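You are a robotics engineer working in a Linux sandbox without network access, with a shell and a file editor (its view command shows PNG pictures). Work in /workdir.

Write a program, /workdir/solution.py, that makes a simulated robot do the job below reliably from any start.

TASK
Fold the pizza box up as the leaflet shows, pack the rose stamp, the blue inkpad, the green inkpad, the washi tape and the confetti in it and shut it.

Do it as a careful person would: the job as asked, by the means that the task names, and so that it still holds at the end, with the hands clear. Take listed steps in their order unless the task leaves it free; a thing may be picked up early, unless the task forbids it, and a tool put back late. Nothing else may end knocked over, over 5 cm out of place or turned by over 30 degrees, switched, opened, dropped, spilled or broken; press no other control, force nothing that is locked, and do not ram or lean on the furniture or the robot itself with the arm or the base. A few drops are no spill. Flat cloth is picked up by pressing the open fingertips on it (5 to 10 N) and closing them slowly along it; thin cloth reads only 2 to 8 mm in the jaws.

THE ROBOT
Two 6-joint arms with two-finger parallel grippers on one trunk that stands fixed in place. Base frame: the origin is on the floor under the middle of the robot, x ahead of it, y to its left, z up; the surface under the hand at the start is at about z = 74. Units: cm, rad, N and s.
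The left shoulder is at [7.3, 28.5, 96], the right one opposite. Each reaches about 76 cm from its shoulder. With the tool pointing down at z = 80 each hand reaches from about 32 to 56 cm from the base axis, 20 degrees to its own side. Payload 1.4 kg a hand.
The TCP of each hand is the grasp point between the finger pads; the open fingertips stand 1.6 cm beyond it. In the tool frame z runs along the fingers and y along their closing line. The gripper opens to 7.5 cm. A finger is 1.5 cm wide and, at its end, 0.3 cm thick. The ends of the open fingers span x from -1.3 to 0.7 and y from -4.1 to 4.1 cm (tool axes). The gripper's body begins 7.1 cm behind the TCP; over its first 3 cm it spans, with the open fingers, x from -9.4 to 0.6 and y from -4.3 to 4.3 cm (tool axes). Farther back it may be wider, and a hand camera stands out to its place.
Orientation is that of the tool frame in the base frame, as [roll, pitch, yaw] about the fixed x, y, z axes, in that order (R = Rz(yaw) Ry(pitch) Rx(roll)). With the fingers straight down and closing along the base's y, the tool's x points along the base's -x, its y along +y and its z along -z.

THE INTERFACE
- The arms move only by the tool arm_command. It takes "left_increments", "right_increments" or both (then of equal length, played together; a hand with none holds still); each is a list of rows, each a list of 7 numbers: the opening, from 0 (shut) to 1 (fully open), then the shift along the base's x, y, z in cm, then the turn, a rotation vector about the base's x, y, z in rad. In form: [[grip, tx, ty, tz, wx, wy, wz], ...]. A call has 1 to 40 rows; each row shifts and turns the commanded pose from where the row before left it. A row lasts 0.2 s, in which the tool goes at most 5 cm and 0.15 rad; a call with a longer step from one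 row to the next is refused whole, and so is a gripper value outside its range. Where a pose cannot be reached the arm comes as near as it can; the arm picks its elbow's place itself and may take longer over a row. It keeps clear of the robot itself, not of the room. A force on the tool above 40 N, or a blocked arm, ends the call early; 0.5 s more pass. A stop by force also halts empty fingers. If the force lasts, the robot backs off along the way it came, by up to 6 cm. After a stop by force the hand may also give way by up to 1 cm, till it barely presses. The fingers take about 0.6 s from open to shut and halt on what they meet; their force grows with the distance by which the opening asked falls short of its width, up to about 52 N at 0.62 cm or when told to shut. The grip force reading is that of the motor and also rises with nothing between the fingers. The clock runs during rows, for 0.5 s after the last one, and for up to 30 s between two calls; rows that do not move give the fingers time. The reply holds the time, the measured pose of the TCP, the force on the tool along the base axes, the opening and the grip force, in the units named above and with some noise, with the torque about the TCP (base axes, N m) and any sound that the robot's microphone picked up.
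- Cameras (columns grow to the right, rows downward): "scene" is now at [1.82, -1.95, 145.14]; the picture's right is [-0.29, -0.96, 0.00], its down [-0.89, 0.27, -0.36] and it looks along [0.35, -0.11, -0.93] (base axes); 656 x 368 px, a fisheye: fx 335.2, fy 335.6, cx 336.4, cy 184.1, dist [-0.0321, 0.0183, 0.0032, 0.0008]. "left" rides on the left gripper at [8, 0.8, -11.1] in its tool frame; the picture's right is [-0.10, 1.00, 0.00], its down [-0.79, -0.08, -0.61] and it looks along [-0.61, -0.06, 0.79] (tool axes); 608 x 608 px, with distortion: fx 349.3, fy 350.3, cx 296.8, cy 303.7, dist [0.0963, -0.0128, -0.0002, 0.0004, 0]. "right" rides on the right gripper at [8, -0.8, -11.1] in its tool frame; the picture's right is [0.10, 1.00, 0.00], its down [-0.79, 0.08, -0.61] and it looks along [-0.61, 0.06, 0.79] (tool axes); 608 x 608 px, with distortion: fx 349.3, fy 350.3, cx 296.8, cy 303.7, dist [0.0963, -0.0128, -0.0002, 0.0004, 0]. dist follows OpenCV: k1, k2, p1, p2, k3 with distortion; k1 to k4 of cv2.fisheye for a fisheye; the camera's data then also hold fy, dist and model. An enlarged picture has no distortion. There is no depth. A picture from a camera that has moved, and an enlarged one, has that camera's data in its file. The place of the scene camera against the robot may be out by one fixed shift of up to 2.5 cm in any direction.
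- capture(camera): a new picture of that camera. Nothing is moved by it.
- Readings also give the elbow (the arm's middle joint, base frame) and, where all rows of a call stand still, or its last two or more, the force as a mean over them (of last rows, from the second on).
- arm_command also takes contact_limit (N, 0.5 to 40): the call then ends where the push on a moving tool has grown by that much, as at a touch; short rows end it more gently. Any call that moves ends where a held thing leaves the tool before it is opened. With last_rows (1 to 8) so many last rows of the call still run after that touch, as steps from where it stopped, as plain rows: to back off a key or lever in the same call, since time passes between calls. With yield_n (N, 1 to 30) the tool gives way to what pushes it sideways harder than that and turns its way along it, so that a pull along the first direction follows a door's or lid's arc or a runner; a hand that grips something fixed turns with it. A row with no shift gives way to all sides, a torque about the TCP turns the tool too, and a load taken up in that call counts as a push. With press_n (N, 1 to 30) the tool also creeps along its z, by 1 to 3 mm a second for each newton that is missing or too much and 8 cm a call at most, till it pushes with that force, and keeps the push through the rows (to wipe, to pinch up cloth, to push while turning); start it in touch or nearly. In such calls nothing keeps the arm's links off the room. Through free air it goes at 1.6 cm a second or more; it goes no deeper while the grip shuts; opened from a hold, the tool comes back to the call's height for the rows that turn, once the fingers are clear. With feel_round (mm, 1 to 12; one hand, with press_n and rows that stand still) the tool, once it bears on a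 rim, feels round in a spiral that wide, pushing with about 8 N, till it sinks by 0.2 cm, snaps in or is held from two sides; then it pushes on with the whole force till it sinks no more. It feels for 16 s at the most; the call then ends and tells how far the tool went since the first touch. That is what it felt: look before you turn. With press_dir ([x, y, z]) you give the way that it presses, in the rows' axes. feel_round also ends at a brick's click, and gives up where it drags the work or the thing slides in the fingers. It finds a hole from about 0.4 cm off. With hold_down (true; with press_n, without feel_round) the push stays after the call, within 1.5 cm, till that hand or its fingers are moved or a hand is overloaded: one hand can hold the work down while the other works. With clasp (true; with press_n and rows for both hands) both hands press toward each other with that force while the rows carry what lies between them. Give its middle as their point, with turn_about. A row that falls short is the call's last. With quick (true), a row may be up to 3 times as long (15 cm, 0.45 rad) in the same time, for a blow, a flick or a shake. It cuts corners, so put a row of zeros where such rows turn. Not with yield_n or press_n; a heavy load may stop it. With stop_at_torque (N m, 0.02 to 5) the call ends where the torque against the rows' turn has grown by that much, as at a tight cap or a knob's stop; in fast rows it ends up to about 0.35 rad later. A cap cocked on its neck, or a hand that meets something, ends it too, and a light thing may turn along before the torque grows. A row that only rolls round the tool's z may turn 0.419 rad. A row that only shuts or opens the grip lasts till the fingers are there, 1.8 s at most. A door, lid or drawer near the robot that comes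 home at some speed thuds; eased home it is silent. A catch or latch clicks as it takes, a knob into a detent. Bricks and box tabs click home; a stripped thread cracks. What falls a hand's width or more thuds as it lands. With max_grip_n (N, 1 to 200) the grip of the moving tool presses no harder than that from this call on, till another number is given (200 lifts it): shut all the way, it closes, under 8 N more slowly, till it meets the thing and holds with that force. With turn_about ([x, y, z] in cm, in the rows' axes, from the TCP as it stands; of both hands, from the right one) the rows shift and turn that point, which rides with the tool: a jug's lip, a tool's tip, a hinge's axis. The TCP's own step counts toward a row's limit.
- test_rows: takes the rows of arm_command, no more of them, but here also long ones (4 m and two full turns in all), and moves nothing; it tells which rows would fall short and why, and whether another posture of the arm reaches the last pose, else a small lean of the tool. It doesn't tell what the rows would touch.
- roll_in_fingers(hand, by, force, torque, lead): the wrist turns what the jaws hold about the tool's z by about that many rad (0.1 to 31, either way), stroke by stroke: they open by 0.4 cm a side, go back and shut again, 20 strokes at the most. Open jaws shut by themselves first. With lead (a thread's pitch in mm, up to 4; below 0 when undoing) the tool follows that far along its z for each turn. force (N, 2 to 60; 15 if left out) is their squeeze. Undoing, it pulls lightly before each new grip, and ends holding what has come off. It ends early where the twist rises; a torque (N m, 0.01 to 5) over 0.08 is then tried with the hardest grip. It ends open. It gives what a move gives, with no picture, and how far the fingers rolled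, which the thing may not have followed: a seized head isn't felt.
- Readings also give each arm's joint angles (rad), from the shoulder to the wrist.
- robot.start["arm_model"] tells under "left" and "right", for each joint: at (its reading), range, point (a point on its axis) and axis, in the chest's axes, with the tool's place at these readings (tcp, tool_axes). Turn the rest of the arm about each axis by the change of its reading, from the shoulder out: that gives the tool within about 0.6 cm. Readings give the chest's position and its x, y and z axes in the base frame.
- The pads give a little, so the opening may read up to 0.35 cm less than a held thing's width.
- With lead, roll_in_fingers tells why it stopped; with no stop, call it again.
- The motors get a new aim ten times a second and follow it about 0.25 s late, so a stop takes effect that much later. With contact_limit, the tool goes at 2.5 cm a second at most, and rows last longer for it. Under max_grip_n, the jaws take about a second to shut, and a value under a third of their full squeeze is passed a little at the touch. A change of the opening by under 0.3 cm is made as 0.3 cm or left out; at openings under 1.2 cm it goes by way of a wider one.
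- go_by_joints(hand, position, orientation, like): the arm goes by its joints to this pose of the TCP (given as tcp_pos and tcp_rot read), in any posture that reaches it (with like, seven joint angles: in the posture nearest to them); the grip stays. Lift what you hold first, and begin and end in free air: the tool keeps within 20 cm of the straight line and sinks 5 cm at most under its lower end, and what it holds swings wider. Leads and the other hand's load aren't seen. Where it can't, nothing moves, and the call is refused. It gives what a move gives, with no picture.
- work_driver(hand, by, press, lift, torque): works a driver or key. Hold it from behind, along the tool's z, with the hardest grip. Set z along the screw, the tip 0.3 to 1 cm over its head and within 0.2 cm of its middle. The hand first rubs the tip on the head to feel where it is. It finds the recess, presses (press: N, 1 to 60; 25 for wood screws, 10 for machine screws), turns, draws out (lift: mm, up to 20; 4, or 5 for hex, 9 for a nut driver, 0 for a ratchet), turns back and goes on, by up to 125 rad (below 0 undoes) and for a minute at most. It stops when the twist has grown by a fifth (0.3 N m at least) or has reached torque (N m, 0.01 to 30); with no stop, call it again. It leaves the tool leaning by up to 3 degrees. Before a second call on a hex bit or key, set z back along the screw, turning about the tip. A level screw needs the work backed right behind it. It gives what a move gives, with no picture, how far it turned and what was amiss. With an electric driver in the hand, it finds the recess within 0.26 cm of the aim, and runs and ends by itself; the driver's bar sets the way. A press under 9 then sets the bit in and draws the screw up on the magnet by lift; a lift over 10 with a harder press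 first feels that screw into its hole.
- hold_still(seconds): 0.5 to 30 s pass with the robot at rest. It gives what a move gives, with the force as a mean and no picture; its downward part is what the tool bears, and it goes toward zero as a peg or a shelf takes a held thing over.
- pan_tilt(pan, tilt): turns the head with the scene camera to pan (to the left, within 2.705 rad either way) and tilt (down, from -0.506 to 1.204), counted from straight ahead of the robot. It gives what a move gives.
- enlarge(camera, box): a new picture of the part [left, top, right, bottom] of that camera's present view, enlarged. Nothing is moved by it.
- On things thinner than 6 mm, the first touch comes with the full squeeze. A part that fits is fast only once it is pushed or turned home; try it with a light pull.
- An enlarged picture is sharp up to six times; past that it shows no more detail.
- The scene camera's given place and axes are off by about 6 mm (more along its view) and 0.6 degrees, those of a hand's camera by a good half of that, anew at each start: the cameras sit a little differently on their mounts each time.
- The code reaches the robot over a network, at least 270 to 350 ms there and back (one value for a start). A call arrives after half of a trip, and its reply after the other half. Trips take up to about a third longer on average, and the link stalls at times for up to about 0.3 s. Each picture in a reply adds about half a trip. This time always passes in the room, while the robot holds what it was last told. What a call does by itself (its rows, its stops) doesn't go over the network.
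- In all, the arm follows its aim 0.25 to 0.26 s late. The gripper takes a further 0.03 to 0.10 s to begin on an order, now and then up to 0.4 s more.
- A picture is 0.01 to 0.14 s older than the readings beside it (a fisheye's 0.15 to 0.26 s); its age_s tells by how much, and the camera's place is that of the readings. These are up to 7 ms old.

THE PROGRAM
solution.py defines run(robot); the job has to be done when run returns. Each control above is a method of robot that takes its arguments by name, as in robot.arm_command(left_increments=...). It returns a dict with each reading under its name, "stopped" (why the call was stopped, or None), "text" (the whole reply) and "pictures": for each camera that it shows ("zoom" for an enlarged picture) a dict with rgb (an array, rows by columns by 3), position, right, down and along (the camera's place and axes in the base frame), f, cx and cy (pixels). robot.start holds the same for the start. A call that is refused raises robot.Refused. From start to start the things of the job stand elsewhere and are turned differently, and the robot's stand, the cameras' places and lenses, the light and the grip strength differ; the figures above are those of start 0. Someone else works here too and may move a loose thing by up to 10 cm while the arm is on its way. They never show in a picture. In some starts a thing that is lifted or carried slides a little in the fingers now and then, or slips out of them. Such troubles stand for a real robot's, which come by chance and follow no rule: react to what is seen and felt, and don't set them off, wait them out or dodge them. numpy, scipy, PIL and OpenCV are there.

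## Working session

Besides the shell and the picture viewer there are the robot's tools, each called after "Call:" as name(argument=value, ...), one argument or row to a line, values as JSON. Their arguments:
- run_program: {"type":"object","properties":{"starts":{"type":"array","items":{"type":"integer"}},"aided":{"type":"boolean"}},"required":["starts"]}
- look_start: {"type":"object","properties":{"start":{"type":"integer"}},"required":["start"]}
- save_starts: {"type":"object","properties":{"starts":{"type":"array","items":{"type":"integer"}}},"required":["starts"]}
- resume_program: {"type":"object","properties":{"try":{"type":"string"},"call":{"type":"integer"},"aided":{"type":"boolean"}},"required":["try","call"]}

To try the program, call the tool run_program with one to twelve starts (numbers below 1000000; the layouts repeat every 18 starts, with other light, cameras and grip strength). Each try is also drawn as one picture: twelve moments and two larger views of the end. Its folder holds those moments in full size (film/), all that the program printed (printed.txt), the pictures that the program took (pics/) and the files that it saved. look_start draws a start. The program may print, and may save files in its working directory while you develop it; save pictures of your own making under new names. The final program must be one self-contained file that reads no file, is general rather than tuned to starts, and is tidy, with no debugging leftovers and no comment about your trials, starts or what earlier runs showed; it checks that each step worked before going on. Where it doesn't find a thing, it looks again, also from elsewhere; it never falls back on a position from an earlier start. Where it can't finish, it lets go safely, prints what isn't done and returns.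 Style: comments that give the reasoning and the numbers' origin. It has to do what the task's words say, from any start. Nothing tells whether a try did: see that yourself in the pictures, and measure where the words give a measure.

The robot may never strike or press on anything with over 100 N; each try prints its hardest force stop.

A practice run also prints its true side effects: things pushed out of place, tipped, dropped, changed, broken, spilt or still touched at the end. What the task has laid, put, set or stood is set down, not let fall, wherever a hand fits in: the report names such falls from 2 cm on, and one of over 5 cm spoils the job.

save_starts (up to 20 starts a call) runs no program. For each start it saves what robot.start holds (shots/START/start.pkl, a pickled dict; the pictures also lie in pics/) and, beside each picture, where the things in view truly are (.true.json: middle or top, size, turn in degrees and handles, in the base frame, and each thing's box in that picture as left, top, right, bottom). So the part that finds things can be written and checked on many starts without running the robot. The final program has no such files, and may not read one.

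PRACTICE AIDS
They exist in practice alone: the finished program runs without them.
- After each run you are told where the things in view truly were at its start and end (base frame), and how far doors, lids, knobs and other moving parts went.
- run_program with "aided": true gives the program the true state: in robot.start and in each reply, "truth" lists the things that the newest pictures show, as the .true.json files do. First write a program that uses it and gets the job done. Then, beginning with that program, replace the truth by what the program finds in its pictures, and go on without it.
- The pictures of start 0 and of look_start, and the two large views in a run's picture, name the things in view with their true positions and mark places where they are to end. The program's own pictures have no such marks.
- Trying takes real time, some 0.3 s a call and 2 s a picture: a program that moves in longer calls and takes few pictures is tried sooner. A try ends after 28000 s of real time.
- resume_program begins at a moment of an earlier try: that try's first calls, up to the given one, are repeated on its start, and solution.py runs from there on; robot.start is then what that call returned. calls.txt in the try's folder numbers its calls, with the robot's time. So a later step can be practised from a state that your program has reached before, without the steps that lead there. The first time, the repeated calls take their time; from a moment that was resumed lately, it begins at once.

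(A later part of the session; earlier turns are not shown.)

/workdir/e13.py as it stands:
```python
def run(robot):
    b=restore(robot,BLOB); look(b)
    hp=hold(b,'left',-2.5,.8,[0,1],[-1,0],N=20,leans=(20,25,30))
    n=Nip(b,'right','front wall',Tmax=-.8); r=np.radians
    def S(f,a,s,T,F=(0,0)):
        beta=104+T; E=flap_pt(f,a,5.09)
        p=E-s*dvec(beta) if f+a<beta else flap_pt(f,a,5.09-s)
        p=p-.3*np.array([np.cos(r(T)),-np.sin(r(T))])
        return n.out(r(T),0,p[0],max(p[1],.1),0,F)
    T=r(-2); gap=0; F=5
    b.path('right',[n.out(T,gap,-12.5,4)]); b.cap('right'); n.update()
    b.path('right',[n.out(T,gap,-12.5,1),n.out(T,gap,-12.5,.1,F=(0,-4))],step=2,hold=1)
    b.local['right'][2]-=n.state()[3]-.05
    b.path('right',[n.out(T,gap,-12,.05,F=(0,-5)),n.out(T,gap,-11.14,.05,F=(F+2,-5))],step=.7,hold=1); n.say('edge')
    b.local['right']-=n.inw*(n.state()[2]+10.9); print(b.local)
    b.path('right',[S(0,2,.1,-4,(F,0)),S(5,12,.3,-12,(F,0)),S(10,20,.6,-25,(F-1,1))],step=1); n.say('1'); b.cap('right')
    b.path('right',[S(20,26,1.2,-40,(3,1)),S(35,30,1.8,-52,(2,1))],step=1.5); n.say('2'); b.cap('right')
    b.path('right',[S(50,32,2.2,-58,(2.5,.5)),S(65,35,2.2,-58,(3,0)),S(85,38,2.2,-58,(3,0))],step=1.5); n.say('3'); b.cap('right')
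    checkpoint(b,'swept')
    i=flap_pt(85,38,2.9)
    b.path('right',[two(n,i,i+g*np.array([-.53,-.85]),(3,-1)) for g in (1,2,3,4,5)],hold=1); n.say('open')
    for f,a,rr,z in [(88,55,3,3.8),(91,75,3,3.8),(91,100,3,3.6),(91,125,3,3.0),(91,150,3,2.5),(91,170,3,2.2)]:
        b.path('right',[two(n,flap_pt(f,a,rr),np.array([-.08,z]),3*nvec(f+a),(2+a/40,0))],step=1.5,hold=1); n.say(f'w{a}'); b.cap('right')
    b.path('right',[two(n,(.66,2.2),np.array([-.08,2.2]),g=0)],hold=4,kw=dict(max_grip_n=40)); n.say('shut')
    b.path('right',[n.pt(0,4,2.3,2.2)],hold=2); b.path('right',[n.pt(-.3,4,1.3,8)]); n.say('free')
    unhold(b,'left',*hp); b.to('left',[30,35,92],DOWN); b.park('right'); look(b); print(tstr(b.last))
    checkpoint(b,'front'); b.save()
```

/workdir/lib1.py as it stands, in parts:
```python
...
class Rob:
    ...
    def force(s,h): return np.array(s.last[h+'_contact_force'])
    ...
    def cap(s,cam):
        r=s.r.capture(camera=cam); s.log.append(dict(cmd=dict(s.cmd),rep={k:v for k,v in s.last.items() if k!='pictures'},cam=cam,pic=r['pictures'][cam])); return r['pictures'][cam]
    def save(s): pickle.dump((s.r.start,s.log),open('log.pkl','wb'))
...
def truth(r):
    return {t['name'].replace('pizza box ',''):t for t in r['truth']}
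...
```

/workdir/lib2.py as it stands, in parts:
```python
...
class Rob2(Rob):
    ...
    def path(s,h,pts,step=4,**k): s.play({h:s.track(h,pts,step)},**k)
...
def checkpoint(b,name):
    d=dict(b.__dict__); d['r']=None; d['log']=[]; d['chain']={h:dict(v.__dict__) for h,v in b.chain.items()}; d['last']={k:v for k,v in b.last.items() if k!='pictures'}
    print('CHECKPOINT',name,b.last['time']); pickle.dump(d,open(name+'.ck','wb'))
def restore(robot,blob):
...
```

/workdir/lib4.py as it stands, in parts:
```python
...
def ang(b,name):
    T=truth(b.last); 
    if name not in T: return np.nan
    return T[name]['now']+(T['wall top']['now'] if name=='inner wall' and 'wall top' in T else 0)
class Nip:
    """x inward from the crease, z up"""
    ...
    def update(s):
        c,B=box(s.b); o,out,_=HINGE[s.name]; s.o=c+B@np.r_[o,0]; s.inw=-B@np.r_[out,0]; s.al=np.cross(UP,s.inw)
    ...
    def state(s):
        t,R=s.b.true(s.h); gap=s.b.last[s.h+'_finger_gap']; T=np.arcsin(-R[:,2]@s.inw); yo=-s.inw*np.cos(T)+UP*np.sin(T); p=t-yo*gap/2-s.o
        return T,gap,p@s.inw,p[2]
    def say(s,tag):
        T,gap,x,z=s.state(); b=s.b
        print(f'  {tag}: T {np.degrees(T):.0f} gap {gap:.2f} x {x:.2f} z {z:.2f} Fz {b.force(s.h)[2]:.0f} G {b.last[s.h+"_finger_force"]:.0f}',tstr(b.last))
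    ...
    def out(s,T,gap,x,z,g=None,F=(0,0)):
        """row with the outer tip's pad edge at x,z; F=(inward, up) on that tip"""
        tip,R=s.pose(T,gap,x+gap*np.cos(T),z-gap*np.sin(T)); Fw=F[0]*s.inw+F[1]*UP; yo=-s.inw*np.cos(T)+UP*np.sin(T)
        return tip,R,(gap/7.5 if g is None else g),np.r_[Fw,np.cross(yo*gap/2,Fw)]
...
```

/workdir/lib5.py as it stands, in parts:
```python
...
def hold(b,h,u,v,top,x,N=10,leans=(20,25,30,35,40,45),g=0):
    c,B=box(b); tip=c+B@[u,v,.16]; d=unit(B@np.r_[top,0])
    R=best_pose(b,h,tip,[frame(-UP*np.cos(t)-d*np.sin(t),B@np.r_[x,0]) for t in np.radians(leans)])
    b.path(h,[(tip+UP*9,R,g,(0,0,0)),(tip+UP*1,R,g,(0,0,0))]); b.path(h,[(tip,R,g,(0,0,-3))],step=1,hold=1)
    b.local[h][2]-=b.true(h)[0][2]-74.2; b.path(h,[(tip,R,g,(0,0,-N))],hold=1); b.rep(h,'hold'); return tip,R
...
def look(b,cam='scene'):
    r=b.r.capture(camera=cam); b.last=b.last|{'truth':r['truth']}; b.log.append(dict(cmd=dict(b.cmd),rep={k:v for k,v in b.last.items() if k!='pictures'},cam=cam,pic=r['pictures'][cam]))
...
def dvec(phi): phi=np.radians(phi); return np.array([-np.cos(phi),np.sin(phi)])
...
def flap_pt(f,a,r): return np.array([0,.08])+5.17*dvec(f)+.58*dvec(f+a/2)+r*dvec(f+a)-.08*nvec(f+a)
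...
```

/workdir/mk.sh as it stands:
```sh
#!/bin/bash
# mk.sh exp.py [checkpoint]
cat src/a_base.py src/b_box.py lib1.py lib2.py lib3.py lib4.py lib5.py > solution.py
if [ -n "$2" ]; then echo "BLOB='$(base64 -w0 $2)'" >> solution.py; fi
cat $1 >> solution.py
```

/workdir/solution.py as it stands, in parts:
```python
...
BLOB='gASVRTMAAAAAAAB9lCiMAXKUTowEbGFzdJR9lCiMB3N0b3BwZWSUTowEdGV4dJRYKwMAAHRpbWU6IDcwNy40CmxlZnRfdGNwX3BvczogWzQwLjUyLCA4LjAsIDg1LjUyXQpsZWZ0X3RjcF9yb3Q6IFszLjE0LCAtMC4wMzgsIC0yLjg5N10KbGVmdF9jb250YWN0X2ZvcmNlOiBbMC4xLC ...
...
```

Call:
resume_program(
  try="019_start16",
  call=266,
  aided=true,
)

```text
start 16: the program ran to its end; ended at 759 s after 34 calls; force stops 0; side effects: none; picture: runs/023_start16/film.png
truly, at the start (base frame, cm): pizza box middle [42.8, 14.5, 74.1], turned 0.0 degrees; rose stamp middle [49.5, -10.6, 75.4], turned -85.0 degrees; blue inkpad middle [56.7, -10.4, 75.3], turned -94.0 degrees; green inkpad middle [56.7, -17.6, 75.3], turned -86.0 degrees; washi tape middle [49.5, -17.7, 75.3], turned -90.0 degrees; confetti middle [42.3, -14.0, 75.4], turned -90.0 degrees; pizza box left front ear middle [32.2, 4.8, 74.1], turned to -0.0 degrees (shut 90.0, open 0.0); pizza box left side middle [32.1, 14.5, 74.1], turned to -0.0 degrees (shut 90.0, open 0.0); pizza box front wall middle [42.8, 4.8, 74.1], turned to -0.0 degrees (shut 90.0, open 0.0); pizza box wall top middle [42.8, 2.0, 74.1], turned to -0.0 degrees (shut 90.0, open 0.0); pizza box inner wall middle [42.8, -0.8, 74.1], turned to -0.0 degrees (shut 90.0, open 0.0); pizza box left back ear middle [32.2, 24.1, 74.1], turned to 0.0 degrees (shut 90.0, open 0.0); pizza box back wall middle [42.8, 24.1, 74.1], turned to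 -0.0 degrees (shut 90.0, open 0.0); pizza box right front ear middle [53.5, 4.8, 74.1], turned to -0.0 degrees (shut 90.0, open 0.0); pizza box right side middle [53.6, 14.5, 74.1], turned to -0.0 degrees (shut 90.0, open 0.0); pizza box left lid wing middle [33.2, 33.7, 74.1], turned to 0.0 degrees (shut 90.0, open 0.0)
truly, at the end (base frame, cm): pizza box middle [36.4, 15.2, 74.1], turned 1.0 degrees; rose stamp middle [49.5, -10.6, 75.4], turned -85.0 degrees; pizza box inside top [36.4, 15.3, 74.3], turned 1.0 degrees; blue inkpad middle [56.7, -10.4, 75.3], turned -94.0 degrees; green inkpad middle [56.7, -17.6, 75.3], turned -86.0 degrees; washi tape middle [49.5, -17.7, 75.3], turned -90.0 degrees; confetti middle [42.3, -14.0, 75.4], turned -90.0 degrees; pizza box left lid wing middle [26.3, 34.1, 74.2], turned to 1.0 degrees (shut 90.0, open 0.0); pizza box left back ear middle [29.9, 22.7, 77.4], turned to 70.6 degrees (shut 90.0, open 0.0); pizza box lid middle [36.0, 34.0, 74.1], turned to -0.0 degrees (shut 90.0, open 0.0); pizza box lid flap middle [35.7, 42.8, 74.1], turned to 0.0 degrees (shut 90.0, open 0.0); pizza box back wall middle [36.2, 24.8, 74.1], turned to 0.0 degrees (shut 90.0, open 0.0); pizza box right back ear middle [41.8, 23.0, 76.8], turned to 70.2 degrees (shut 90.0, open 0.0); pizza box right lid wing middle [45.6, 34.6, 74.1], turned to 0.7 degrees (shut 90.0, open 0.0); pizza box left side middle [27.5, 15.0, 76.6], turned to 72.5 degrees (shut 90.0, open 0.0); pizza box right side middle [44.6, 15.4, 76.7], turned to 88.0 degrees (shut 90.0, open 0.0)
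truly, parts that move: pizza box left front ear turns from 90 (shut) to 0 (open) degrees: -0 at the start, -0 to 72.7 on the way, 72.6 at the end; pizza box left side turns from 90 (shut) to 0 (open) degrees: -0 at the start, -0 to 72.6 on the way, 72.5 at the end; pizza box front wall turns from 90 (shut) to 0 (open) degrees: -0 at the start, -0 to 0.2 on the way, 0.2 at the end; pizza box wall top turns from 90 (shut) to 0 (open) degrees: -0 at the start, -0.1 to 0.1 on the way, 0.1 at the end; pizza box inner wall turns from 90 (shut) to 0 (open) degrees: -0 at the start, -0 to 0.2 on the way, 0.2 at the end; pizza box left back ear turns from 90 (shut) to 0 (open) degrees: 0 at the start, 0 to 70.7 on the way, 70.6 at the end; pizza box back wall turns from 90 (shut) to 0 (open) degrees: -0 at the start, -0 to 0.1 on the way, 0 at the end; pizza box right front ear turns from 90 (shut) to 0 (open) degrees: -0 at the start, -0 to 73.5 on the way, 73.4 at the end
hold left t 713.1 p [33.96 17.07 75.77] err [ 1.69 -2.49  3.42] rerr [-8.05 -1.35  1.59] F [ 1.3 -0.7 20.1] gap 0.0
front wall [(np.float64(0.15705716369575956), 1), (np.float64(779.7850549752052), -1)]
  edge: T -4 gap 0.00 x -10.21 z 0.10 Fz 4 G 40 box [36.4, 15.2, 74.1] 1.0 t0 LS=73 RS=88 LFE=73 LBE=71 RBE=70
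{'left': array([ 0.  ,  0.  , -0.49]), 'right': array([ 0.01, -0.69,  0.12])}
  1: T -28 gap 0.00 x -8.84 z 3.73 Fz -0 G 39 box [36.4, 15.2, 74.1] 1.0 t0 LS=73 LFE=73 RFE=74 LBE=71 RBE=70
  2: T -54 gap 0.00 x -5.50 z 7.22 Fz 2 G 40 box [36.4, 15.2, 74.1] 1.0 t0 LS=73 LFE=73 RFE=74 LBE=71 RBE=70
  3: T -60 gap 0.00 x 1.73 z 8.83 Fz -1 G 39 box [36.4, 15.2, 74.1] 1.0 t0 LS=73 RS=88 LFE=73 RFE=74 LBE=71 RBE=70
CHECKPOINT swept 729.0
  open: T -58 gap 5.01 x 1.81 z 8.59 Fz 1 G 0 box [36.4, 15.2, 74.1] 1.0 t0 LS=73 LFE=73 RFE=74 LBE=71 RBE=70
  w55: T -57 gap 4.71 x 3.14 z 7.71 Fz 0 G 0 box [36.4, 15.2, 74.1] 1.0 t0 LS=73 RS=88 LFE=73 RFE=74 LBE=71 RBE=70
  w75: T -40 gap 4.41 x 4.31 z 6.57 Fz 0 G 0 box [36.4, 15.2, 74.1] 1.0 t0 LS=73 RS=88 LFE=73 RFE=74 LBE=71 RBE=70
  w100: T -26 gap 3.81 x 4.88 z 5.23 Fz -0 G 0 box [36.4, 15.2, 74.1] 1.0 t0 LS=73 RS=88 LFE=73 RFE=74 LBE=71 RBE=70
  w125: T -18 gap 3.21 x 4.71 z 4.00 Fz 0 G 0 box [36.4, 15.2, 74.1] 1.0 t0 LS=73 RS=88 LFE=73 RFE=74 LBE=71 RBE=70
  w150: T -12 gap 2.31 x 4.19 z 3.40 Fz 0 G 0 box [36.4, 15.2, 74.1] 1.0 t0 LS=73 RS=88 LFE=73 RFE=74 LBE=71 RBE=70
  w170: T -11 gap 1.29 x 3.65 z 3.23 Fz 0 G 0 box [36.4, 15.2, 74.1] 1.0 t0 LS=73 RS=88 LFE=73 RFE=74 LBE=71 RBE=70
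  shut: T -0 gap 0.00 x 0.22 z 2.40 Fz 0 G 1 box [36.4, 15.2, 74.1] 1.0 t0 LS=73 LFE=73 RFE=74 LBE=71 RBE=70
  free: T -17 gap 3.99 x 1.15 z 7.69 Fz -1 G 0 box [36.4, 15.2, 74.1] 1.0 t0 LS=73 RS=88 LFE=73 RFE=74 LBE=71 RBE=70
box [36.4, 15.2, 74.1] 1.0 t0 LS=72 RS=88 LBE=71 RBE=70 LW=1 RW=1
CHECKPOINT front 758.1
```

```bash
cd /workdir; python3 - <<'EOF'
s=open('e13.py').read()
a=s.index("    T=r(-2); gap=0"); z=s.index("    b.path('right',[S(50,32")
s=s[:a]+'''    def Pd(f,a,s,T,F=(0,0)):
        beta=90+T; E=flap_pt(f,a,5.09)
        p=E-s*dvec(beta) if f+a<beta else flap_pt(f,a,5.09-s)
        return n.out(r(T),3,p[0],max(p[1],.05),None,F)
    T=r(-8); gap=3; F=5
    b.path('right',[n.out(T,gap,-12.5,4)]); b.cap('right'); n.update()
    b.path('right',[n.out(T,gap,-12.5,1),n.out(T,gap,-12.5,.1,F=(0,-4))],step=2,hold=1)
    b.local['right'][2]-=n.state()[3]-.47
    b.path('right',[n.out(T,gap,-12,.05,F=(0,-5)),n.out(T,gap,-10.84,.05,F=(F+1,-5))],step=.7,hold=1); n.say('edge')
    b.path('right',[Pd(0,2,.1,-8,(F,0)),Pd(5,12,.2,-8,(F,0)),Pd(12,22,.4,-10,(F-1,0))],step=1); n.say('a'); b.cap('right')
    b.path('right',[Pd(22,32,1,-15,(3,0)),Pd(35,42,1.5,-15,(3,0)),Pd(45,48,1.8,-15,(3,0))],step=1.5); n.say('b'); b.cap('right')
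    b.path('right',[Pd(30,35,1.8,-20),Pd(15,15,1,-30),n.out(r(-40),3,-14,3),n.out(r(-55),0,-12.5,2.5)]); n.say('off'); b.cap('right')
    checkpoint(b,'off')
    b.path('right',[S(15,15,2,-55),S(35,28,2.2,-58,(2,1))],step=1.5); n.say('2'); b.cap('right')
'''+s[z:]
open('e13.py','w').write(s)
EOF
./mk.sh e13.py runs/019_start16/ears.ck
```

```text
(no output)
```

Call:
resume_program(
  try="019_start16",
  call=266,
  aided=true,
)

```text
start 16: the program ran to its end; ended at 764 s after 38 calls; force stops 0; side effects: none; picture: runs/024_start16/film.png
truly, at the start (base frame, cm): pizza box middle [42.8, 14.5, 74.1], turned 0.0 degrees; rose stamp middle [49.5, -10.6, 75.4], turned -85.0 degrees; blue inkpad middle [56.7, -10.4, 75.3], turned -94.0 degrees; green inkpad middle [56.7, -17.6, 75.3], turned -86.0 degrees; washi tape middle [49.5, -17.7, 75.3], turned -90.0 degrees; confetti middle [42.3, -14.0, 75.4], turned -90.0 degrees; pizza box left front ear middle [32.2, 4.8, 74.1], turned to -0.0 degrees (shut 90.0, open 0.0); pizza box left side middle [32.1, 14.5, 74.1], turned to -0.0 degrees (shut 90.0, open 0.0); pizza box front wall middle [42.8, 4.8, 74.1], turned to -0.0 degrees (shut 90.0, open 0.0); pizza box wall top middle [42.8, 2.0, 74.1], turned to -0.0 degrees (shut 90.0, open 0.0); pizza box inner wall middle [42.8, -0.8, 74.1], turned to -0.0 degrees (shut 90.0, open 0.0); pizza box left back ear middle [32.2, 24.1, 74.1], turned to 0.0 degrees (shut 90.0, open 0.0); pizza box back wall middle [42.8, 24.1, 74.1], turned to -0.0 degrees (shut 90.0, open 0.0); pizza box right front ear middle [53.5, 4.8, 74.1], turned to -0.0 degrees (shut 90.0, open 0.0); pizza box right side middle [53.6, 14.5, 74.1], turned to -0.0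 degrees (shut 90.0, open 0.0); pizza box left lid wing middle [33.2, 33.7, 74.1], turned to 0.0 degrees (shut 90.0, open 0.0)
truly, at the end (base frame, cm): pizza box middle [36.4, 15.1, 74.1], turned 1.0 degrees; rose stamp middle [49.5, -10.6, 75.4], turned -85.0 degrees; pizza box inside top [36.4, 15.3, 74.3], turned 1.0 degrees; blue inkpad middle [56.7, -10.4, 75.3], turned -94.0 degrees; green inkpad middle [56.7, -17.6, 75.3], turned -86.0 degrees; washi tape middle [49.5, -17.7, 75.3], turned -90.0 degrees; confetti middle [42.3, -14.0, 75.4], turned -90.0 degrees; pizza box left lid wing middle [26.3, 34.1, 74.2], turned to 1.0 degrees (shut 90.0, open 0.0); pizza box left back ear middle [29.9, 22.7, 77.4], turned to 70.6 degrees (shut 90.0, open 0.0); pizza box lid middle [36.0, 34.0, 74.1], turned to -0.0 degrees (shut 90.0, open 0.0); pizza box lid flap middle [35.8, 42.7, 74.1], turned to 0.0 degrees (shut 90.0, open 0.0); pizza box back wall middle [36.2, 24.8, 74.1], turned to 0.0 degrees (shut 90.0, open 0.0); pizza box right back ear middle [41.8, 23.0, 76.8], turned to 70.2 degrees (shut 90.0, open 0.0); pizza box right lid wing middle [45.6, 34.5, 74.1], turned to 0.7 degrees (shut 90.0, open 0.0); pizza box left side middle [27.5, 14.9, 76.6], turned to 72.5 degrees (shut 90.0, open 0.0); pizza box right side middle [44.6, 15.3, 76.7], turned to 88.0 degrees (shut 90.0, open 0.0)
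truly, parts that move: pizza box left front ear turns from 90 (shut) to 0 (open) degrees: -0 at the start, -0 to 72.7 on the way, 72.6 at the end; pizza box left side turns from 90 (shut) to 0 (open) degrees: -0 at the start, -0 to 72.6 on the way, 72.5 at the end; pizza box front wall turns from 90 (shut) to 0 (open) degrees: -0 at the start, -0 to 0.2 on the way, 0.2 at the end; pizza box wall top turns from 90 (shut) to 0 (open) degrees: -0 at the start, -0.1 to 0.2 on the way, 0.1 at the end; pizza box inner wall turns from 90 (shut) to 0 (open) degrees: -0 at the start, -0 to 0.2 on the way, 0.2 at the end; pizza box left back ear turns from 90 (shut) to 0 (open) degrees: 0 at the start, 0 to 70.7 on the way, 70.6 at the end; pizza box back wall turns from 90 (shut) to 0 (open) degrees: -0 at the start, -0 to 0.1 on the way, 0 at the end; pizza box right front ear turns from 90 (shut) to 0 (open) degrees: -0 at the start, -0 to 73.5 on the way, 73.5 at the end
hold left t 713.1 p [33.96 16.99 75.77] err [ 1.69 -2.57  3.41] rerr [-8.05 -1.45  1.35] F [ 1.5 -0.8 20.3] gap 0.0
front wall [(np.float64(0.15705716369575956), 1), (np.float64(779.7850549752052), -1)]
  edge: T -10 gap 3.12 x -6.98 z 0.66 Fz 5 G 3 box [36.4, 15.2, 74.1] 1.0 t0 LS=73 LFE=73 RFE=74 LBE=71 RBE=70
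  a: T -14 gap 3.06 x -4.86 z 4.79 Fz -1 G 0 box [36.4, 15.2, 74.1] 1.0 t0 LS=73 LFE=73 RFE=74 LBE=71 RBE=70
  b: T -20 gap 3.06 x 1.10 z 9.42 Fz -0 G 0 box [36.4, 15.2, 74.1] 1.0 t0 LS=73 RS=88 LFE=73 RFE=74 LBE=71 RBE=70
  off: T -55 gap 0.00 x -12.54 z 2.73 Fz -3 G 39 box [36.4, 15.2, 74.1] 1.0 t0 LS=73 RS=88 LFE=73 LBE=71 RBE=70
CHECKPOINT off 729.9
  2: T -59 gap 0.00 x -5.78 z 6.28 Fz 1 G 39 box [36.4, 15.2, 74.1] 1.0 t0 LS=73 LFE=73 RFE=74 LBE=71 RBE=70
  3: T -59 gap 0.00 x 1.53 z 8.92 Fz 1 G 40 box [36.4, 15.2, 74.1] 1.0 t0 LS=73 RS=88 LFE=73 RFE=74 LBE=71 RBE=70
CHECKPOINT swept 735.4
  open: T -58 gap 4.95 x 1.55 z 8.51 Fz 1 G 0 box [36.4, 15.2, 74.1] 1.0 t0 LS=73 LFE=73 RFE=74 LBE=71 RBE=70
  w55: T -58 gap 4.56 x 2.95 z 7.78 Fz -0 G 0 box [36.4, 15.2, 74.1] 1.0 t0 LS=73 LFE=73 RFE=74 LBE=71 RBE=70
  w75: T -40 gap 4.26 x 4.26 z 6.69 Fz 0 G 0 box [36.4, 15.2, 74.1] 1.0 t0 LS=73 RS=88 LFE=73 RFE=74 LBE=71 RBE=70
  w100: T -26 gap 3.87 x 4.96 z 5.40 Fz -1 G 0 box [36.4, 15.2, 74.1] 1.0 t0 LS=73 RS=88 LFE=73 RFE=74 LBE=71 RBE=70
  w125: T -18 gap 3.27 x 4.74 z 4.04 Fz 0 G 0 box [36.4, 15.2, 74.1] 1.0 t0 LS=73 RS=88 LFE=73 RFE=74 LBE=71 RBE=70
  w150: T -12 gap 2.25 x 4.17 z 3.33 Fz 0 G 0 box [36.4, 15.2, 74.1] 1.0 t0 LS=73 RS=88 LFE=73 RFE=74 LBE=71 RBE=70
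  w170: T -11 gap 1.26 x 3.63 z 3.25 Fz 0 G 0 box [36.4, 15.2, 74.1] 1.0 t0 LS=73 RS=88 LFE=73 RFE=74 LBE=71 RBE=70
  shut: T -0 gap 0.00 x 0.17 z 2.48 Fz 0 G 0 box [36.4, 15.2, 74.1] 1.0 t0 LS=73 LFE=73 RFE=74 LBE=71 RBE=70
  free: T -17 gap 3.99 x 1.18 z 7.73 Fz -0 G 0 box [36.4, 15.2, 74.1] 1.0 t0 LS=72 LFE=73 RFE=74 LBE=71 RBE=70
box [36.4, 15.1, 74.1] 1.0 t0 LS=72 RS=88 LBE=71 RBE=70 LW=1 RW=1
CHECKPOINT front 763.2
```

```bash
cd /workdir; cat > e12.py <<'EOF'
def run(robot):
    b=restore(robot,BLOB); look(b)
    hp=hold(b,'left',-2.5,.8,[0,1],[-1,0],N=20,leans=(20,25,30))
    n=Nip(b,'right','front wall',Tmax=-.8); r=np.radians; first=True
    def say(tag):
        T,gap,x,z=n.state(); F=b.force('right'); Tr=truth(b.last)
        print(f'{tag}: T {np.degrees(T):.1f} gap {gap:.2f} xo {x-gap*np.cos(T):.2f} zo {z+gap*np.sin(T):.2f} Fin {F@n.inw:.1f} Fz {F[2]:.1f} G {b.last["right_finger_force"]:.0f}',[Tr[k]['now'] for k in ('front wall','wall top','inner wall')],Tr['pizza box']['centre'])
    for gap,T,F,N,F2 in [(3,-5,9,3,5),(3,-5,12,6,7),(3,-12,9,3,5),(3,-5,9,3,3),(3,-20,9,3,5),(7.4,-2,9,3,5)]:
        T=r(T)
        b.path('right',[n.out(T,gap,-12.5,3)]); b.cap('right'); n.update()
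        b.path('right',[n.out(T,gap,-12.5,1),n.out(T,gap,-12.5,.05,F=(0,-4))],step=2,hold=1)
        if first: s=n.state(); b.local['right'][2]-=s[3]+s[1]*np.sin(s[0])-.03; first=False
        b.path('right',[n.out(T,gap,-12,.03,F=(0,-N)),n.out(T,gap,-10.84,.03,F=(F,-N))],step=.7,hold=1); say(f'edge {gap} {np.degrees(T):.0f} {F} {N} {F2}')
        b.path('right',[n.out(T,gap,-10.84,.5,F=(F2,0))],step=.3,hold=1); say('   up')
        b.path('right',[n.out(T,gap,-10.7,1.4,F=(F2,0))],step=.5,hold=1); say('   up')
        b.path('right',[n.out(T,gap,-12.5,1.6),n.out(T,gap,-12.5,3),n.out(T,gap,-9.5,3),n.out(T,gap,-9.5,.16,F=(0,-6)),n.out(T,gap,-9.5,3)])
    b.save()
EOF
./mk.sh e12.py runs/019_start16/ears.ck
```

```text
(no output)
```

Call:
resume_program(
  try="019_start16",
  call=266,
  aided=true,
)

```text
start 16: the program ran to its end; ended at 801 s after 46 calls; force stops 1, the hardest at 40 N; side effects: kit box is still touched; picture: runs/025_start16/film.png
truly, at the start (base frame, cm): pizza box middle [42.8, 14.5, 74.1], turned 0.0 degrees; rose stamp middle [49.5, -10.6, 75.4], turned -85.0 degrees; blue inkpad middle [56.7, -10.4, 75.3], turned -94.0 degrees; green inkpad middle [56.7, -17.6, 75.3], turned -86.0 degrees; washi tape middle [49.5, -17.7, 75.3], turned -90.0 degrees; confetti middle [42.3, -14.0, 75.4], turned -90.0 degrees; pizza box left front ear middle [32.2, 4.8, 74.1], turned to -0.0 degrees (shut 90.0, open 0.0); pizza box left side middle [32.1, 14.5, 74.1], turned to -0.0 degrees (shut 90.0, open 0.0); pizza box front wall middle [42.8, 4.8, 74.1], turned to -0.0 degrees (shut 90.0, open 0.0); pizza box wall top middle [42.8, 2.0, 74.1], turned to -0.0 degrees (shut 90.0, open 0.0); pizza box inner wall middle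 [42.8, -0.8, 74.1], turned to -0.0 degrees (shut 90.0, open 0.0); pizza box left back ear middle [32.2, 24.1, 74.1], turned to 0.0 degrees (shut 90.0, open 0.0); pizza box back wall middle [42.8, 24.1, 74.1], turned to -0.0 degrees (shut 90.0, open 0.0); pizza box right front ear middle [53.5, 4.8, 74.1], turned to -0.0 degrees (shut 90.0, open 0.0); pizza box right side middle [53.6, 14.5, 74.1], turned to -0.0 degrees (shut 90.0, open 0.0); pizza box left lid wing middle [33.2, 33.7, 74.1], turned to 0.0 degrees (shut 90.0, open 0.0)
truly, at the end (base frame, cm): pizza box middle [36.5, 20.8, 74.1], turned 4.0 degrees; rose stamp middle [49.5, -10.6, 75.4], turned -85.0 degrees; pizza box inside top [36.5, 20.9, 74.2], turned 4.0 degrees; blue inkpad middle [56.7, -10.4, 75.3], turned -94.0 degrees; green inkpad middle [56.7, -17.6, 75.3], turned -86.0 degrees; confetti middle [42.3, -14.0, 75.4], turned -90.0 degrees; pizza box inner wall middle [37.6, 5.5, 74.3], turned to 1.0 degrees (shut 90.0, open 0.0); pizza box wall top middle [37.4, 8.3, 74.2], turned to 1.3 degrees (shut 90.0, open 0.0); pizza box left front ear middle [30.8, 12.7, 77.4], turned to 72.2 degrees (shut 90.0, open 0.0); pizza box front wall middle [37.2, 11.2, 74.1], turned to 0.4 degrees (shut 90.0, open 0.0); pizza box left side middle [27.7, 20.2, 76.6], turned to 72.3 degrees (shut 90.0, open 0.0); pizza box right front ear middle [42.5, 13.5, 76.8], turned to 73.0 degrees (shut 90.0, open 0.0); pizza box right side middle [44.8, 21.3, 76.7], turned to 87.7 degrees (shut 90.0, open 0.0); pizza box left back ear middle [29.7, 28.1, 77.4], turned to 70.3 degrees (shut 90.0, open 0.0); pizza box back wall middle [35.9, 30.4, 74.1], turned to 0.0 degrees (shut 90.0, open 0.0); pizza box right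 back ear middle [41.6, 28.9, 76.8], turned to 69.9 degrees (shut 90.0, open 0.0)
truly, parts that move: pizza box left front ear turns from 90 (shut) to 0 (open) degrees: -0 at the start, -0 to 72.7 on the way, 72.2 at the end; pizza box left side turns from 90 (shut) to 0 (open) degrees: -0 at the start, -0 to 72.6 on the way, 72.3 at the end; pizza box front wall turns from 90 (shut) to 0 (open) degrees: -0 at the start, -0 to 3.3 on the way, 0.4 at the end; pizza box wall top turns from 90 (shut) to 0 (open) degrees: -0 at the start, -0.1 to 2 on the way, 1.3 at the end; pizza box inner wall turns from 90 (shut) to 0 (open) degrees: -0 at the start, -0 to 1.7 on the way, 1 at the end; pizza box left back ear turns from 90 (shut) to 0 (open) degrees: 0 at the start, 0 to 70.7 on the way, 70.3 at the end; pizza box back wall turns from 90 (shut) to 0 (open) degrees: -0 at the start, -0 to 0.1 on the way, 0 at the end; pizza box right front ear turns from 90 (shut) to 0 (open) degrees: -0 at the start, -0 to 73.5 on the way, 73 at the end
hold left t 713.1 p [34.01 17.05 75.77] err [ 1.74 -2.51  3.41] rerr [-8.05 -1.57  1.46] F [ 1.6 -0.5 20.3] gap 0.0
front wall [(np.float64(0.15705716369575956), 1), (np.float64(779.7850549752052), -1)]
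edge 3 -5 9 3 5: T -7.6 gap 3.15 xo -9.89 zo 0.11 Fin -9.6 Fz 2.7 G 4 [-0.0, -0.1, 0.0] [36.4, 15.2, 74.1]
   up: T -6.8 gap 3.09 xo -10.02 zo 0.37 Fin -2.7 Fz -0.1 G 2 [1.2, -0.1, 0.0] [36.4, 15.2, 74.1]
   up: T -6.8 gap 3.09 xo -10.00 zo 0.96 Fin -3.3 Fz -1.6 G 1 [3.1, 1.4, 1.1] [36.4, 15.2, 74.1]
edge 3 -5 12 6 7: T -8.3 gap 3.15 xo -9.78 zo 0.10 Fin -12.1 Fz 5.4 G 5 [-0.0, -0.1, 0.0] [36.4, 15.2, 74.1]
   up: T -7.3 gap 3.12 xo -9.93 zo 0.29 Fin -3.7 Fz 0.1 G 2 [0.7, -0.1, 0.0] [36.4, 15.2, 74.1]
   up: T -7.3 gap 3.12 xo -9.88 zo 1.07 Fin -5.1 Fz -0.7 G 2 [3.2, 2.0, 1.7] [36.4, 15.3, 74.1]
edge 3 -12 9 3 5: T -14.8 gap 3.12 xo -9.94 zo 0.16 Fin -7.8 Fz 2.1 G 4 [0.0, -0.0, -0.0] [36.4, 15.3, 74.1]
   up: T -14.0 gap 3.09 xo -10.07 zo 0.42 Fin -2.7 Fz 0.1 G 2 [1.3, 0.0, -0.0] [36.4, 15.3, 74.1]
   up: T -14.2 gap 3.09 xo -10.04 zo 1.09 Fin -3.9 Fz -1.2 G 2 [3.3, 1.7, 1.4] [36.4, 15.3, 74.1]
NOTE ['stopped in row 7 (right hand): the force on the tool passed its limit at 40 N (the readings are from after the stop); the commanded pose is now the measured one']
edge 3 -5 9 3 3: T -17.2 gap 3.06 xo -4.88 zo 0.95 Fin -0.6 Fz 0.9 G 0 [-0.0, -0.0, 0.0] [36.6, 18.3, 74.1]
   up: T -9.6 gap 3.06 xo -8.60 zo 0.56 Fin 2.1 Fz -0.6 G 0 [-0.0, -0.0, 0.0] [36.6, 18.3, 74.1]
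   up: T -9.5 gap 3.06 xo -8.64 zo 1.25 Fin 0.2 Fz -2.0 G 0 [-0.0, -0.0, 0.0] [36.6, 18.3, 74.1]
edge 3 -20 9 3 5: T -29.7 gap 3.06 xo -6.10 zo 1.44 Fin -1.6 Fz 0.8 G 0 [0.0, -0.0, 0.0] [36.6, 18.7, 74.1]
   up: T -26.7 gap 3.06 xo -7.68 zo 1.39 Fin 0.5 Fz -0.8 G 0 [0.0, -0.0, 0.0] [36.6, 18.7, 74.1]
   up: T -26.7 gap 3.06 xo -7.61 zo 2.18 Fin -0.3 Fz -1.2 G 0 [0.0, -0.0, 0.0] [36.6, 18.7, 74.1]
edge 7.4 -2 9 3 5: T -8.2 gap 7.50 xo -7.93 zo 0.14 Fin -6.3 Fz 2.2 G 2 [0.1, -0.0, -0.0] [36.6, 20.8, 74.1]
   up: T -7.6 gap 7.47 xo -8.07 zo 0.37 Fin -2.0 Fz -0.6 G 0 [1.2, -0.0, -0.0] [36.5, 20.8, 74.1]
   up: T -7.5 gap 7.47 xo -8.02 zo 1.00 Fin -1.4 Fz -2.0 G 1 [3.3, 1.3, 1.0] [36.5, 20.8, 74.1]
```

```bash
cd /workdir; python3 - <<'EOF'
s=open('e13.py').read()
s=s.replace("[n.out(T,gap,-12,.05,F=(0,-5)),n.out(T,gap,-10.84,.05,F=(F+1,-5))]","[n.out(T,gap,-12,.05,F=(0,-3)),n.out(T,gap,-10.84,.05,F=(7,-3))]")
s=s.replace("T=r(-8); gap=3; F=5","T=r(-8); gap=3; F=4; b.local['right']-=.7*n.inw")
s=s.replace("b.path('right',[Pd(0,2,.1,-8,(F,0)),","b.path('right',[Pd(1,2,0,-8,(F,0))],step=.3); b.path('right',[")
open('e13.py','w').write(s)
EOF
./mk.sh e13.py runs/019_start16/ears.ck
```

```text
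(no output)
```

Call:
resume_program(
  try="019_start16",
  call=266,
  aided=true,
)

```text
start 16: the program ran to its end; ended at 766 s after 39 calls; force stops 0; side effects: none; picture: runs/026_start16/film.png
truly, at the start (base frame, cm): pizza box middle [42.8, 14.5, 74.1], turned 0.0 degrees; rose stamp middle [49.5, -10.6, 75.4], turned -85.0 degrees; blue inkpad middle [56.7, -10.4, 75.3], turned -94.0 degrees; green inkpad middle [56.7, -17.6, 75.3], turned -86.0 degrees; washi tape middle [49.5, -17.7, 75.3], turned -90.0 degrees; confetti middle [42.3, -14.0, 75.4], turned -90.0 degrees; pizza box left front ear middle [32.2, 4.8, 74.1], turned to -0.0 degrees (shut 90.0, open 0.0); pizza box left side middle [32.1, 14.5, 74.1], turned to -0.0 degrees (shut 90.0, open 0.0); pizza box front wall middle [42.8, 4.8, 74.1], turned to -0.0 degrees (shut 90.0, open 0.0); pizza box wall top middle [42.8, 2.0, 74.1], turned to -0.0 degrees (shut 90.0, open 0.0); pizza box inner wall middle [42.8, -0.8, 74.1], turned to -0.0 degrees (shut 90.0, open 0.0); pizza box left back ear middle [32.2, 24.1, 74.1], turned to 0.0 degrees (shut 90.0, open 0.0); pizza box back wall middle [42.8, 24.1, 74.1], turned to -0.0 degrees (shut 90.0, open 0.0); pizza box right front ear middle [53.5, 4.8, 74.1], turned to -0.0 degrees (shut 90.0, open 0.0); pizza box right side middle [53.6, 14.5, 74.1], turned to -0.0 degrees (shut 90.0, open 0.0); pizza box left lid wing middle [33.2, 33.7, 74.1], turned to 0.0 degrees (shut 90.0, open 0.0)
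truly, at the end (base frame, cm): pizza box middle [36.4, 15.2, 74.1], turned 1.0 degrees; rose stamp middle [49.5, -10.6, 75.4], turned -85.0 degrees; pizza box inside top [36.4, 15.3, 74.2], turned 1.0 degrees; blue inkpad middle [56.7, -10.4, 75.3], turned -94.0 degrees; green inkpad middle [56.7, -17.6, 75.3], turned -86.0 degrees; washi tape middle [49.5, -17.7, 75.3], turned -90.0 degrees; confetti middle [42.3, -14.0, 75.4], turned -90.0 degrees; pizza box left lid wing middle [26.3, 34.1, 74.2], turned to 1.0 degrees (shut 90.0, open 0.0); pizza box left back ear middle [29.8, 22.7, 77.4], turned to 70.6 degrees (shut 90.0, open 0.0); pizza box lid middle [36.0, 34.0, 74.1], turned to -0.0 degrees (shut 90.0, open 0.0); pizza box lid flap middle [35.8, 42.8, 74.1], turned to 0.0 degrees (shut 90.0, open 0.0); pizza box back wall middle [36.2, 24.8, 74.1], turned to 0.0 degrees (shut 90.0, open 0.0); pizza box right back ear middle [41.8, 23.0, 76.8], turned to 70.2 degrees (shut 90.0, open 0.0); pizza box right lid wing middle [45.6, 34.6, 74.1], turned to 0.7 degrees (shut 90.0, open 0.0); pizza box left side middle [27.5, 15.0, 76.6], turned to 72.5 degrees (shut 90.0, open 0.0); pizza box right side middle [44.6, 15.3, 76.7], turned to 88.0 degrees (shut 90.0, open 0.0)
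truly, parts that move: pizza box left front ear turns from 90 (shut) to 0 (open) degrees: -0 at the start, -0 to 72.7 on the way, 72.6 at the end; pizza box left side turns from 90 (shut) to 0 (open) degrees: -0 at the start, -0 to 72.6 on the way, 72.5 at the end; pizza box front wall turns from 90 (shut) to 0 (open) degrees: -0 at the start, -0 to 10.1 on the way, 0.1 at the end; pizza box wall top turns from 90 (shut) to 0 (open) degrees: -0 at the start, -0.1 to 9.1 on the way, 9.1 at the end; pizza box inner wall turns from 90 (shut) to 0 (open) degrees: -0 at the start, -1.6 to 6.9 on the way, -1.5 at the end; pizza box left back ear turns from 90 (shut) to 0 (open) degrees: 0 at the start, 0 to 70.7 on the way, 70.6 at the end; pizza box back wall turns from 90 (shut) to 0 (open) degrees: -0 at the start, -0 to 0.1 on the way, 0 at the end; pizza box right front ear turns from 90 (shut) to 0 (open) degrees: -0 at the start, -0 to 73.5 on the way, 73.4 at the end
hold left t 713.1 p [34.03 17.01 75.77] err [ 1.76 -2.55  3.43] rerr [-8.16 -1.58  1.47] F [ 1.8 -1.  19.9] gap 0.0
front wall [(np.float64(0.15705716369575956), 1), (np.float64(779.7850549752052), -1)]
  edge: T -10 gap 3.12 x -7.57 z 0.66 Fz 4 G 4 box [36.4, 15.2, 74.1] 1.0 t0 LS=73 LFE=73 RFE=74 LBE=71 RBE=70
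  a: T -9 gap 3.09 x -7.18 z 3.86 Fz -2 G 1 box [36.4, 15.2, 74.1] 1.0 t0 LS=73 LFE=73 RFE=74 LBE=71 RBE=70 FW=10 WT=8 IW=7
  b: T -19 gap 3.06 x 0.84 z 9.48 Fz -1 G 0 box [36.4, 15.2, 74.1] 1.0 t0 LS=73 RS=88 LFE=73 RFE=74 LBE=71 RBE=70 WT=9
  off: T -55 gap 0.00 x -12.54 z 2.63 Fz 4 G 39 box [36.4, 15.2, 74.1] 1.0 t0 LS=73 RS=88 LFE=73 LBE=71 RBE=70 WT=9 IW=-2
CHECKPOINT off 732.1
  2: T -59 gap 0.00 x -5.78 z 6.28 Fz -1 G 39 box [36.4, 15.2, 74.1] 1.0 t0 LS=73 LFE=73 RFE=74 LBE=71 RBE=70 WT=9 IW=-2
  3: T -60 gap 0.00 x 1.65 z 8.99 Fz 1 G 40 box [36.4, 15.2, 74.1] 1.0 t0 LS=73 RS=88 LFE=73 RFE=74 LBE=71 RBE=70 WT=9
CHECKPOINT swept 737.7
  open: T -58 gap 4.95 x 1.65 z 8.54 Fz 1 G 0 box [36.4, 15.2, 74.1] 1.0 t0 LS=73 LFE=73 RFE=74 LBE=71 RBE=70 WT=9 IW=-2
  w55: T -57 gap 4.56 x 3.05 z 7.68 Fz 0 G 0 box [36.4, 15.2, 74.1] 1.0 t0 LS=73 RS=88 LFE=73 RFE=74 LBE=71 RBE=70 WT=9
  w75: T -40 gap 4.26 x 4.35 z 6.55 Fz -0 G 0 box [36.4, 15.2, 74.1] 1.0 t0 LS=73 RS=88 LFE=73 RFE=74 LBE=71 RBE=70 WT=9
  w100: T -26 gap 3.87 x 5.02 z 5.34 Fz 0 G 0 box [36.4, 15.2, 74.1] 1.0 t0 LS=73 RS=88 LFE=73 RFE=74 LBE=71 RBE=70 WT=9
  w125: T -18 gap 3.27 x 4.82 z 4.05 Fz 0 G 0 box [36.4, 15.2, 74.1] 1.0 t0 LS=73 RS=88 LFE=73 RFE=74 LBE=71 RBE=70 WT=9
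  w150: T -12 gap 2.25 x 4.31 z 3.25 Fz -0 G 0 box [36.4, 15.2, 74.1] 1.0 t0 LS=73 RS=88 LFE=73 RFE=74 LBE=71 RBE=70 WT=9
  w170: T -11 gap 1.26 x 3.70 z 3.12 Fz 0 G 0 box [36.4, 15.2, 74.1] 1.0 t0 LS=73 RS=88 LFE=73 RFE=74 LBE=71 RBE=70 WT=9
  shut: T -1 gap 0.00 x 0.28 z 2.43 Fz 0 G 0 box [36.4, 15.2, 74.1] 1.0 t0 LS=73 LFE=73 RFE=74 LBE=71 RBE=70 WT=9 IW=-2
  free: T -17 gap 3.99 x 1.29 z 7.63 Fz -0 G 0 box [36.4, 15.2, 74.1] 1.0 t0 LS=72 RS=88 LFE=73 RFE=74 LBE=71 RBE=70 WT=9
box [36.4, 15.2, 74.1] 1.0 t0 LS=72 RS=88 LBE=71 RBE=70 LW=1 RW=1
CHECKPOINT front 765.6
```

```bash
cd /workdir; python3 - <<'EOF'
s=open('e13.py').read()
a=s.index("    b.path('right',[Pd(1,2,0,-8"); z=s.index("    checkpoint(b,'off')")
s=s[:a]+'''    b.path('right',[Pd(1,2,0,-8,(F,0))],step=.3)
    for w in [(3,8,0,-22,(F+1,0)),(6,20,0,-35,(F+1,0)),(10,32,.4,-35,(F,0)),(20,42,1,-35,(3,0)),(32,48,1.5,-30,(3,0)),(45,50,1.8,-25,(3,0))]:
        b.path('right',[Pd(*w)],step=1); n.say(str(w))
    b.path('right',[Pd(30,35,1.8,-30),Pd(15,15,1,-35),n.out(r(-45),3,-14,3),n.out(r(-55),0,-12.5,2.5)]); n.say('off'); b.cap('right')
    if ang(b,'front wall')<5: return
'''+s[z:]
open('e13.py','w').write(s)
EOF
./mk.sh e13.py runs/019_start16/ears.ck
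```

```text
(no output)
```

Call:
resume_program(
  try="019_start16",
  call=266,
  aided=true,
)

```text
start 16: the program ran to its end; ended at 736 s after 17 calls; force stops 0; side effects: kit box is still touched; picture: runs/027_start16/film.png
truly, at the start (base frame, cm): pizza box middle [42.8, 14.5, 74.1], turned 0.0 degrees; rose stamp middle [49.5, -10.6, 75.4], turned -85.0 degrees; blue inkpad middle [56.7, -10.4, 75.3], turned -94.0 degrees; green inkpad middle [56.7, -17.6, 75.3], turned -86.0 degrees; washi tape middle [49.5, -17.7, 75.3], turned -90.0 degrees; confetti middle [42.3, -14.0, 75.4], turned -90.0 degrees; pizza box left front ear middle [32.2, 4.8, 74.1], turned to -0.0 degrees (shut 90.0, open 0.0); pizza box left side middle [32.1, 14.5, 74.1], turned to -0.0 degrees (shut 90.0, open 0.0); pizza box front wall middle [42.8, 4.8, 74.1], turned to -0.0 degrees (shut 90.0, open 0.0); pizza box wall top middle [42.8, 2.0, 74.1], turned to -0.0 degrees (shut 90.0, open 0.0); pizza box inner wall middle [42.8, -0.8, 74.1], turned to -0.0 degrees (shut 90.0, open 0.0); pizza box left back ear middle [32.2, 24.1, 74.1], turned to 0.0 degrees (shut 90.0, open 0.0); pizza box back wall middle [42.8, 24.1, 74.1], turned to -0.0 degrees (shut 90.0, open 0.0); pizza box right front ear middle [53.5, 4.8, 74.1], turned to -0.0 degrees (shut 90.0, open 0.0); pizza box right side middle [53.6, 14.5, 74.1], turned to -0.0 degrees (shut 90.0, open 0.0); pizza box left lid wing middle [33.2, 33.7, 74.1], turned to 0.0 degrees (shut 90.0, open 0.0)
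truly, at the end (base frame, cm): pizza box middle [36.4, 15.2, 74.1], turned 1.0 degrees; rose stamp middle [49.5, -10.6, 75.4], turned -85.0 degrees; pizza box inside top [36.4, 15.4, 74.2], turned 1.0 degrees; blue inkpad middle [56.7, -10.4, 75.3], turned -94.0 degrees; green inkpad middle [56.7, -17.6, 75.3], turned -86.0 degrees; washi tape middle [49.5, -17.7, 75.3], turned -90.0 degrees; confetti middle [42.3, -14.0, 75.4], turned -90.0 degrees; pizza box inner wall middle [36.8, -0.1, 74.2], turned to 0.4 degrees (shut 90.0, open 0.0); pizza box left side middle [27.5, 15.0, 76.6], turned to 72.6 degrees (shut 90.0, open 0.0); pizza box left back ear middle [29.9, 22.8, 77.4], turned to 70.7 degrees (shut 90.0, open 0.0); pizza box back wall middle [36.2, 24.9, 74.1], turned to 0.1 degrees (shut 90.0, open 0.0); pizza box wall top middle [36.7, 2.7, 74.1], turned to 0.2 degrees (shut 90.0, open 0.0); pizza box right back ear middle [41.8, 23.1, 76.8], turned to 70.3 degrees (shut 90.0, open 0.0); pizza box left front ear middle [30.4, 7.4, 77.4], turned to 72.6 degrees (shut 90.0, open 0.0); pizza box right side middle [44.6, 15.4, 76.7], turned to 88.0 degrees (shut 90.0, open 0.0); pizza box front wall middle [36.6, 5.6, 74.1], turned to -0.0 degrees (shut 90.0, open 0.0)
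truly, parts that move: pizza box left front ear turns from 90 (shut) to 0 (open) degrees: -0 at the start, -0 to 72.7 on the way, 72.6 at the end; pizza box left side turns from 90 (shut) to 0 (open) degrees: -0 at the start, -0 to 72.6 on the way, 72.6 at the end; pizza box front wall turns from 90 (shut) to 0 (open) degrees: -0 at the start, -0 to 3.1 on the way, -0 at the end; pizza box wall top turns from 90 (shut) to 0 (open) degrees: -0 at the start, -0.1 to 2.1 on the way, 0.2 at the end; pizza box inner wall turns from 90 (shut) to 0 (open) degrees: -0 at the start, -0 to 1.8 on the way, 0.4 at the end; pizza box left back ear turns from 90 (shut) to 0 (open) degrees: 0 at the start, 0 to 70.7 on the way, 70.7 at the end; pizza box back wall turns from 90 (shut) to 0 (open) degrees: -0 at the start, -0 to 0.1 on the way, 0.1 at the end; pizza box right front ear turns from 90 (shut) to 0 (open) degrees: -0 at the start, -0 to 73.5 on the way, 73.5 at the end
hold left t 713.1 p [33.99 17.   75.78] err [ 1.72 -2.56  3.42] rerr [-8.16 -1.58  1.47] F [ 2.2 -1.3 18. ] gap 0.0
front wall [(np.float64(0.15705716369575956), 1), (np.float64(779.7850549752052), -1)]
  edge: T -9 gap 3.12 x -7.56 z 0.65 Fz 4 G 3 box [36.4, 15.2, 74.1] 1.0 t0 LS=73 LFE=73 RFE=74 LBE=71 RBE=70
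  (3, 8, 0, -22, (5, 0)): T -22 gap 3.09 x -7.81 z 2.34 Fz -2 G 2 box [36.4, 15.2, 74.1] 1.0 t0 LS=73 RS=88 LFE=73 LBE=71 RBE=70 FW=3 WT=2 IW=2
  (6, 20, 0, -35, (5, 0)): T -39 gap 3.06 x -6.31 z 5.95 Fz 0 G 0 box [36.4, 15.2, 74.1] 1.0 t0 LS=73 LFE=73 RFE=74 LBE=71 RBE=70
  (10, 32, 0.4, -35, (4, 0)): T -39 gap 3.06 x -5.21 z 6.92 Fz 0 G 0 box [36.4, 15.2, 74.1] 1.0 t0 LS=73 LFE=73 RFE=74 LBE=71 RBE=70
  (20, 42, 1, -35, (3, 0)): T -38 gap 3.06 x -3.68 z 8.16 Fz -2 G 0 box [36.4, 15.2, 74.1] 1.0 t0 LS=73 LFE=73 RFE=74 LBE=71 RBE=70
  (32, 48, 1.5, -30, (3, 0)): T -34 gap 3.06 x -1.26 z 9.55 Fz 1 G 0 box [36.4, 15.2, 74.1] 1.0 t0 LS=73 RS=88 LFE=73 RFE=74 LBE=71 RBE=70
  (45, 50, 1.8, -25, (3, 0)): T -29 gap 3.06 x 0.76 z 10.18 Fz -0 G 0 box [36.4, 15.2, 74.1] 1.0 t0 LS=73 RS=88 LFE=73 RFE=74 LBE=71 RBE=70
  off: T -55 gap 0.00 x -12.60 z 2.72 Fz 2 G 39 box [36.4, 15.2, 74.1] 1.0 t0 LS=73 RS=88 LFE=73 LBE=71 RBE=70
```

```bash
cd /workdir; python3 - <<'EOF'
s=open('e13.py').read()
a=s.index("    b.path('right',[n.out(T,gap,-12,.05,F=(0,-3))"); z=s.index("    b.path('right',[Pd(30,35,1.8,-30)")
s=s[:a]+'''    def say(tag):
        T,gap,x,z=n.state(); F=b.force('right'); Tr=truth(b.last)
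        print(f'{tag}: T {np.degrees(T):.1f} gap {gap:.2f} xo {x-gap*np.cos(T):.2f} zo {z+gap*np.sin(T):.2f} Fin {F@n.inw:.1f} Fz {F[2]:.1f} G {b.last["right_finger_force"]:.0f}',[Tr[k]['now'] for k in ('front wall','wall top','inner wall')],Tr['pizza box']['centre'])
    def engage(): b.path('right',[n.out(T,gap,-12,.05,F=(0,-3)),n.out(T,gap,-10.84,.05,F=(7,-3))],step=.7,hold=1); say('edge')
    def back(): b.path('right',[n.out(T,gap,-12.5,.5)],step=1.5); say('back')
    engage(); b.path('right',[Pd(1,2,0,-8,(F,0)),Pd(5,8,0,-6,(F,0)),Pd(1,2,0,-8,(F-1,0))],step=.6); back()
    engage(); b.path('right',[Pd(1,4,0,-8,(F,0)),Pd(8,20,.3,-4,(F,0)),Pd(12,36,.3,0,(F,0))],step=1); say('top'); b.path('right',[Pd(8,20,.3,-4,(F-1,0)),Pd(2,6,.3,-8,(2,0))],step=1); back()
    engage()
    for w in [(3,15,.7,-15,(F,0)),(10,32,.8,-20,(F,0)),(20,42,1.2,-25,(3,0)),(32,48,1.6,-25,(3,0)),(45,50,1.8,-25,(3,0))]:
        b.path('right',[Pd(*w)],step=1); say(str(w))
'''+s[z:]
open('e13.py','w').write(s)
EOF
./mk.sh e13.py runs/019_start16/ears.ck
```

```text
(no output)
```

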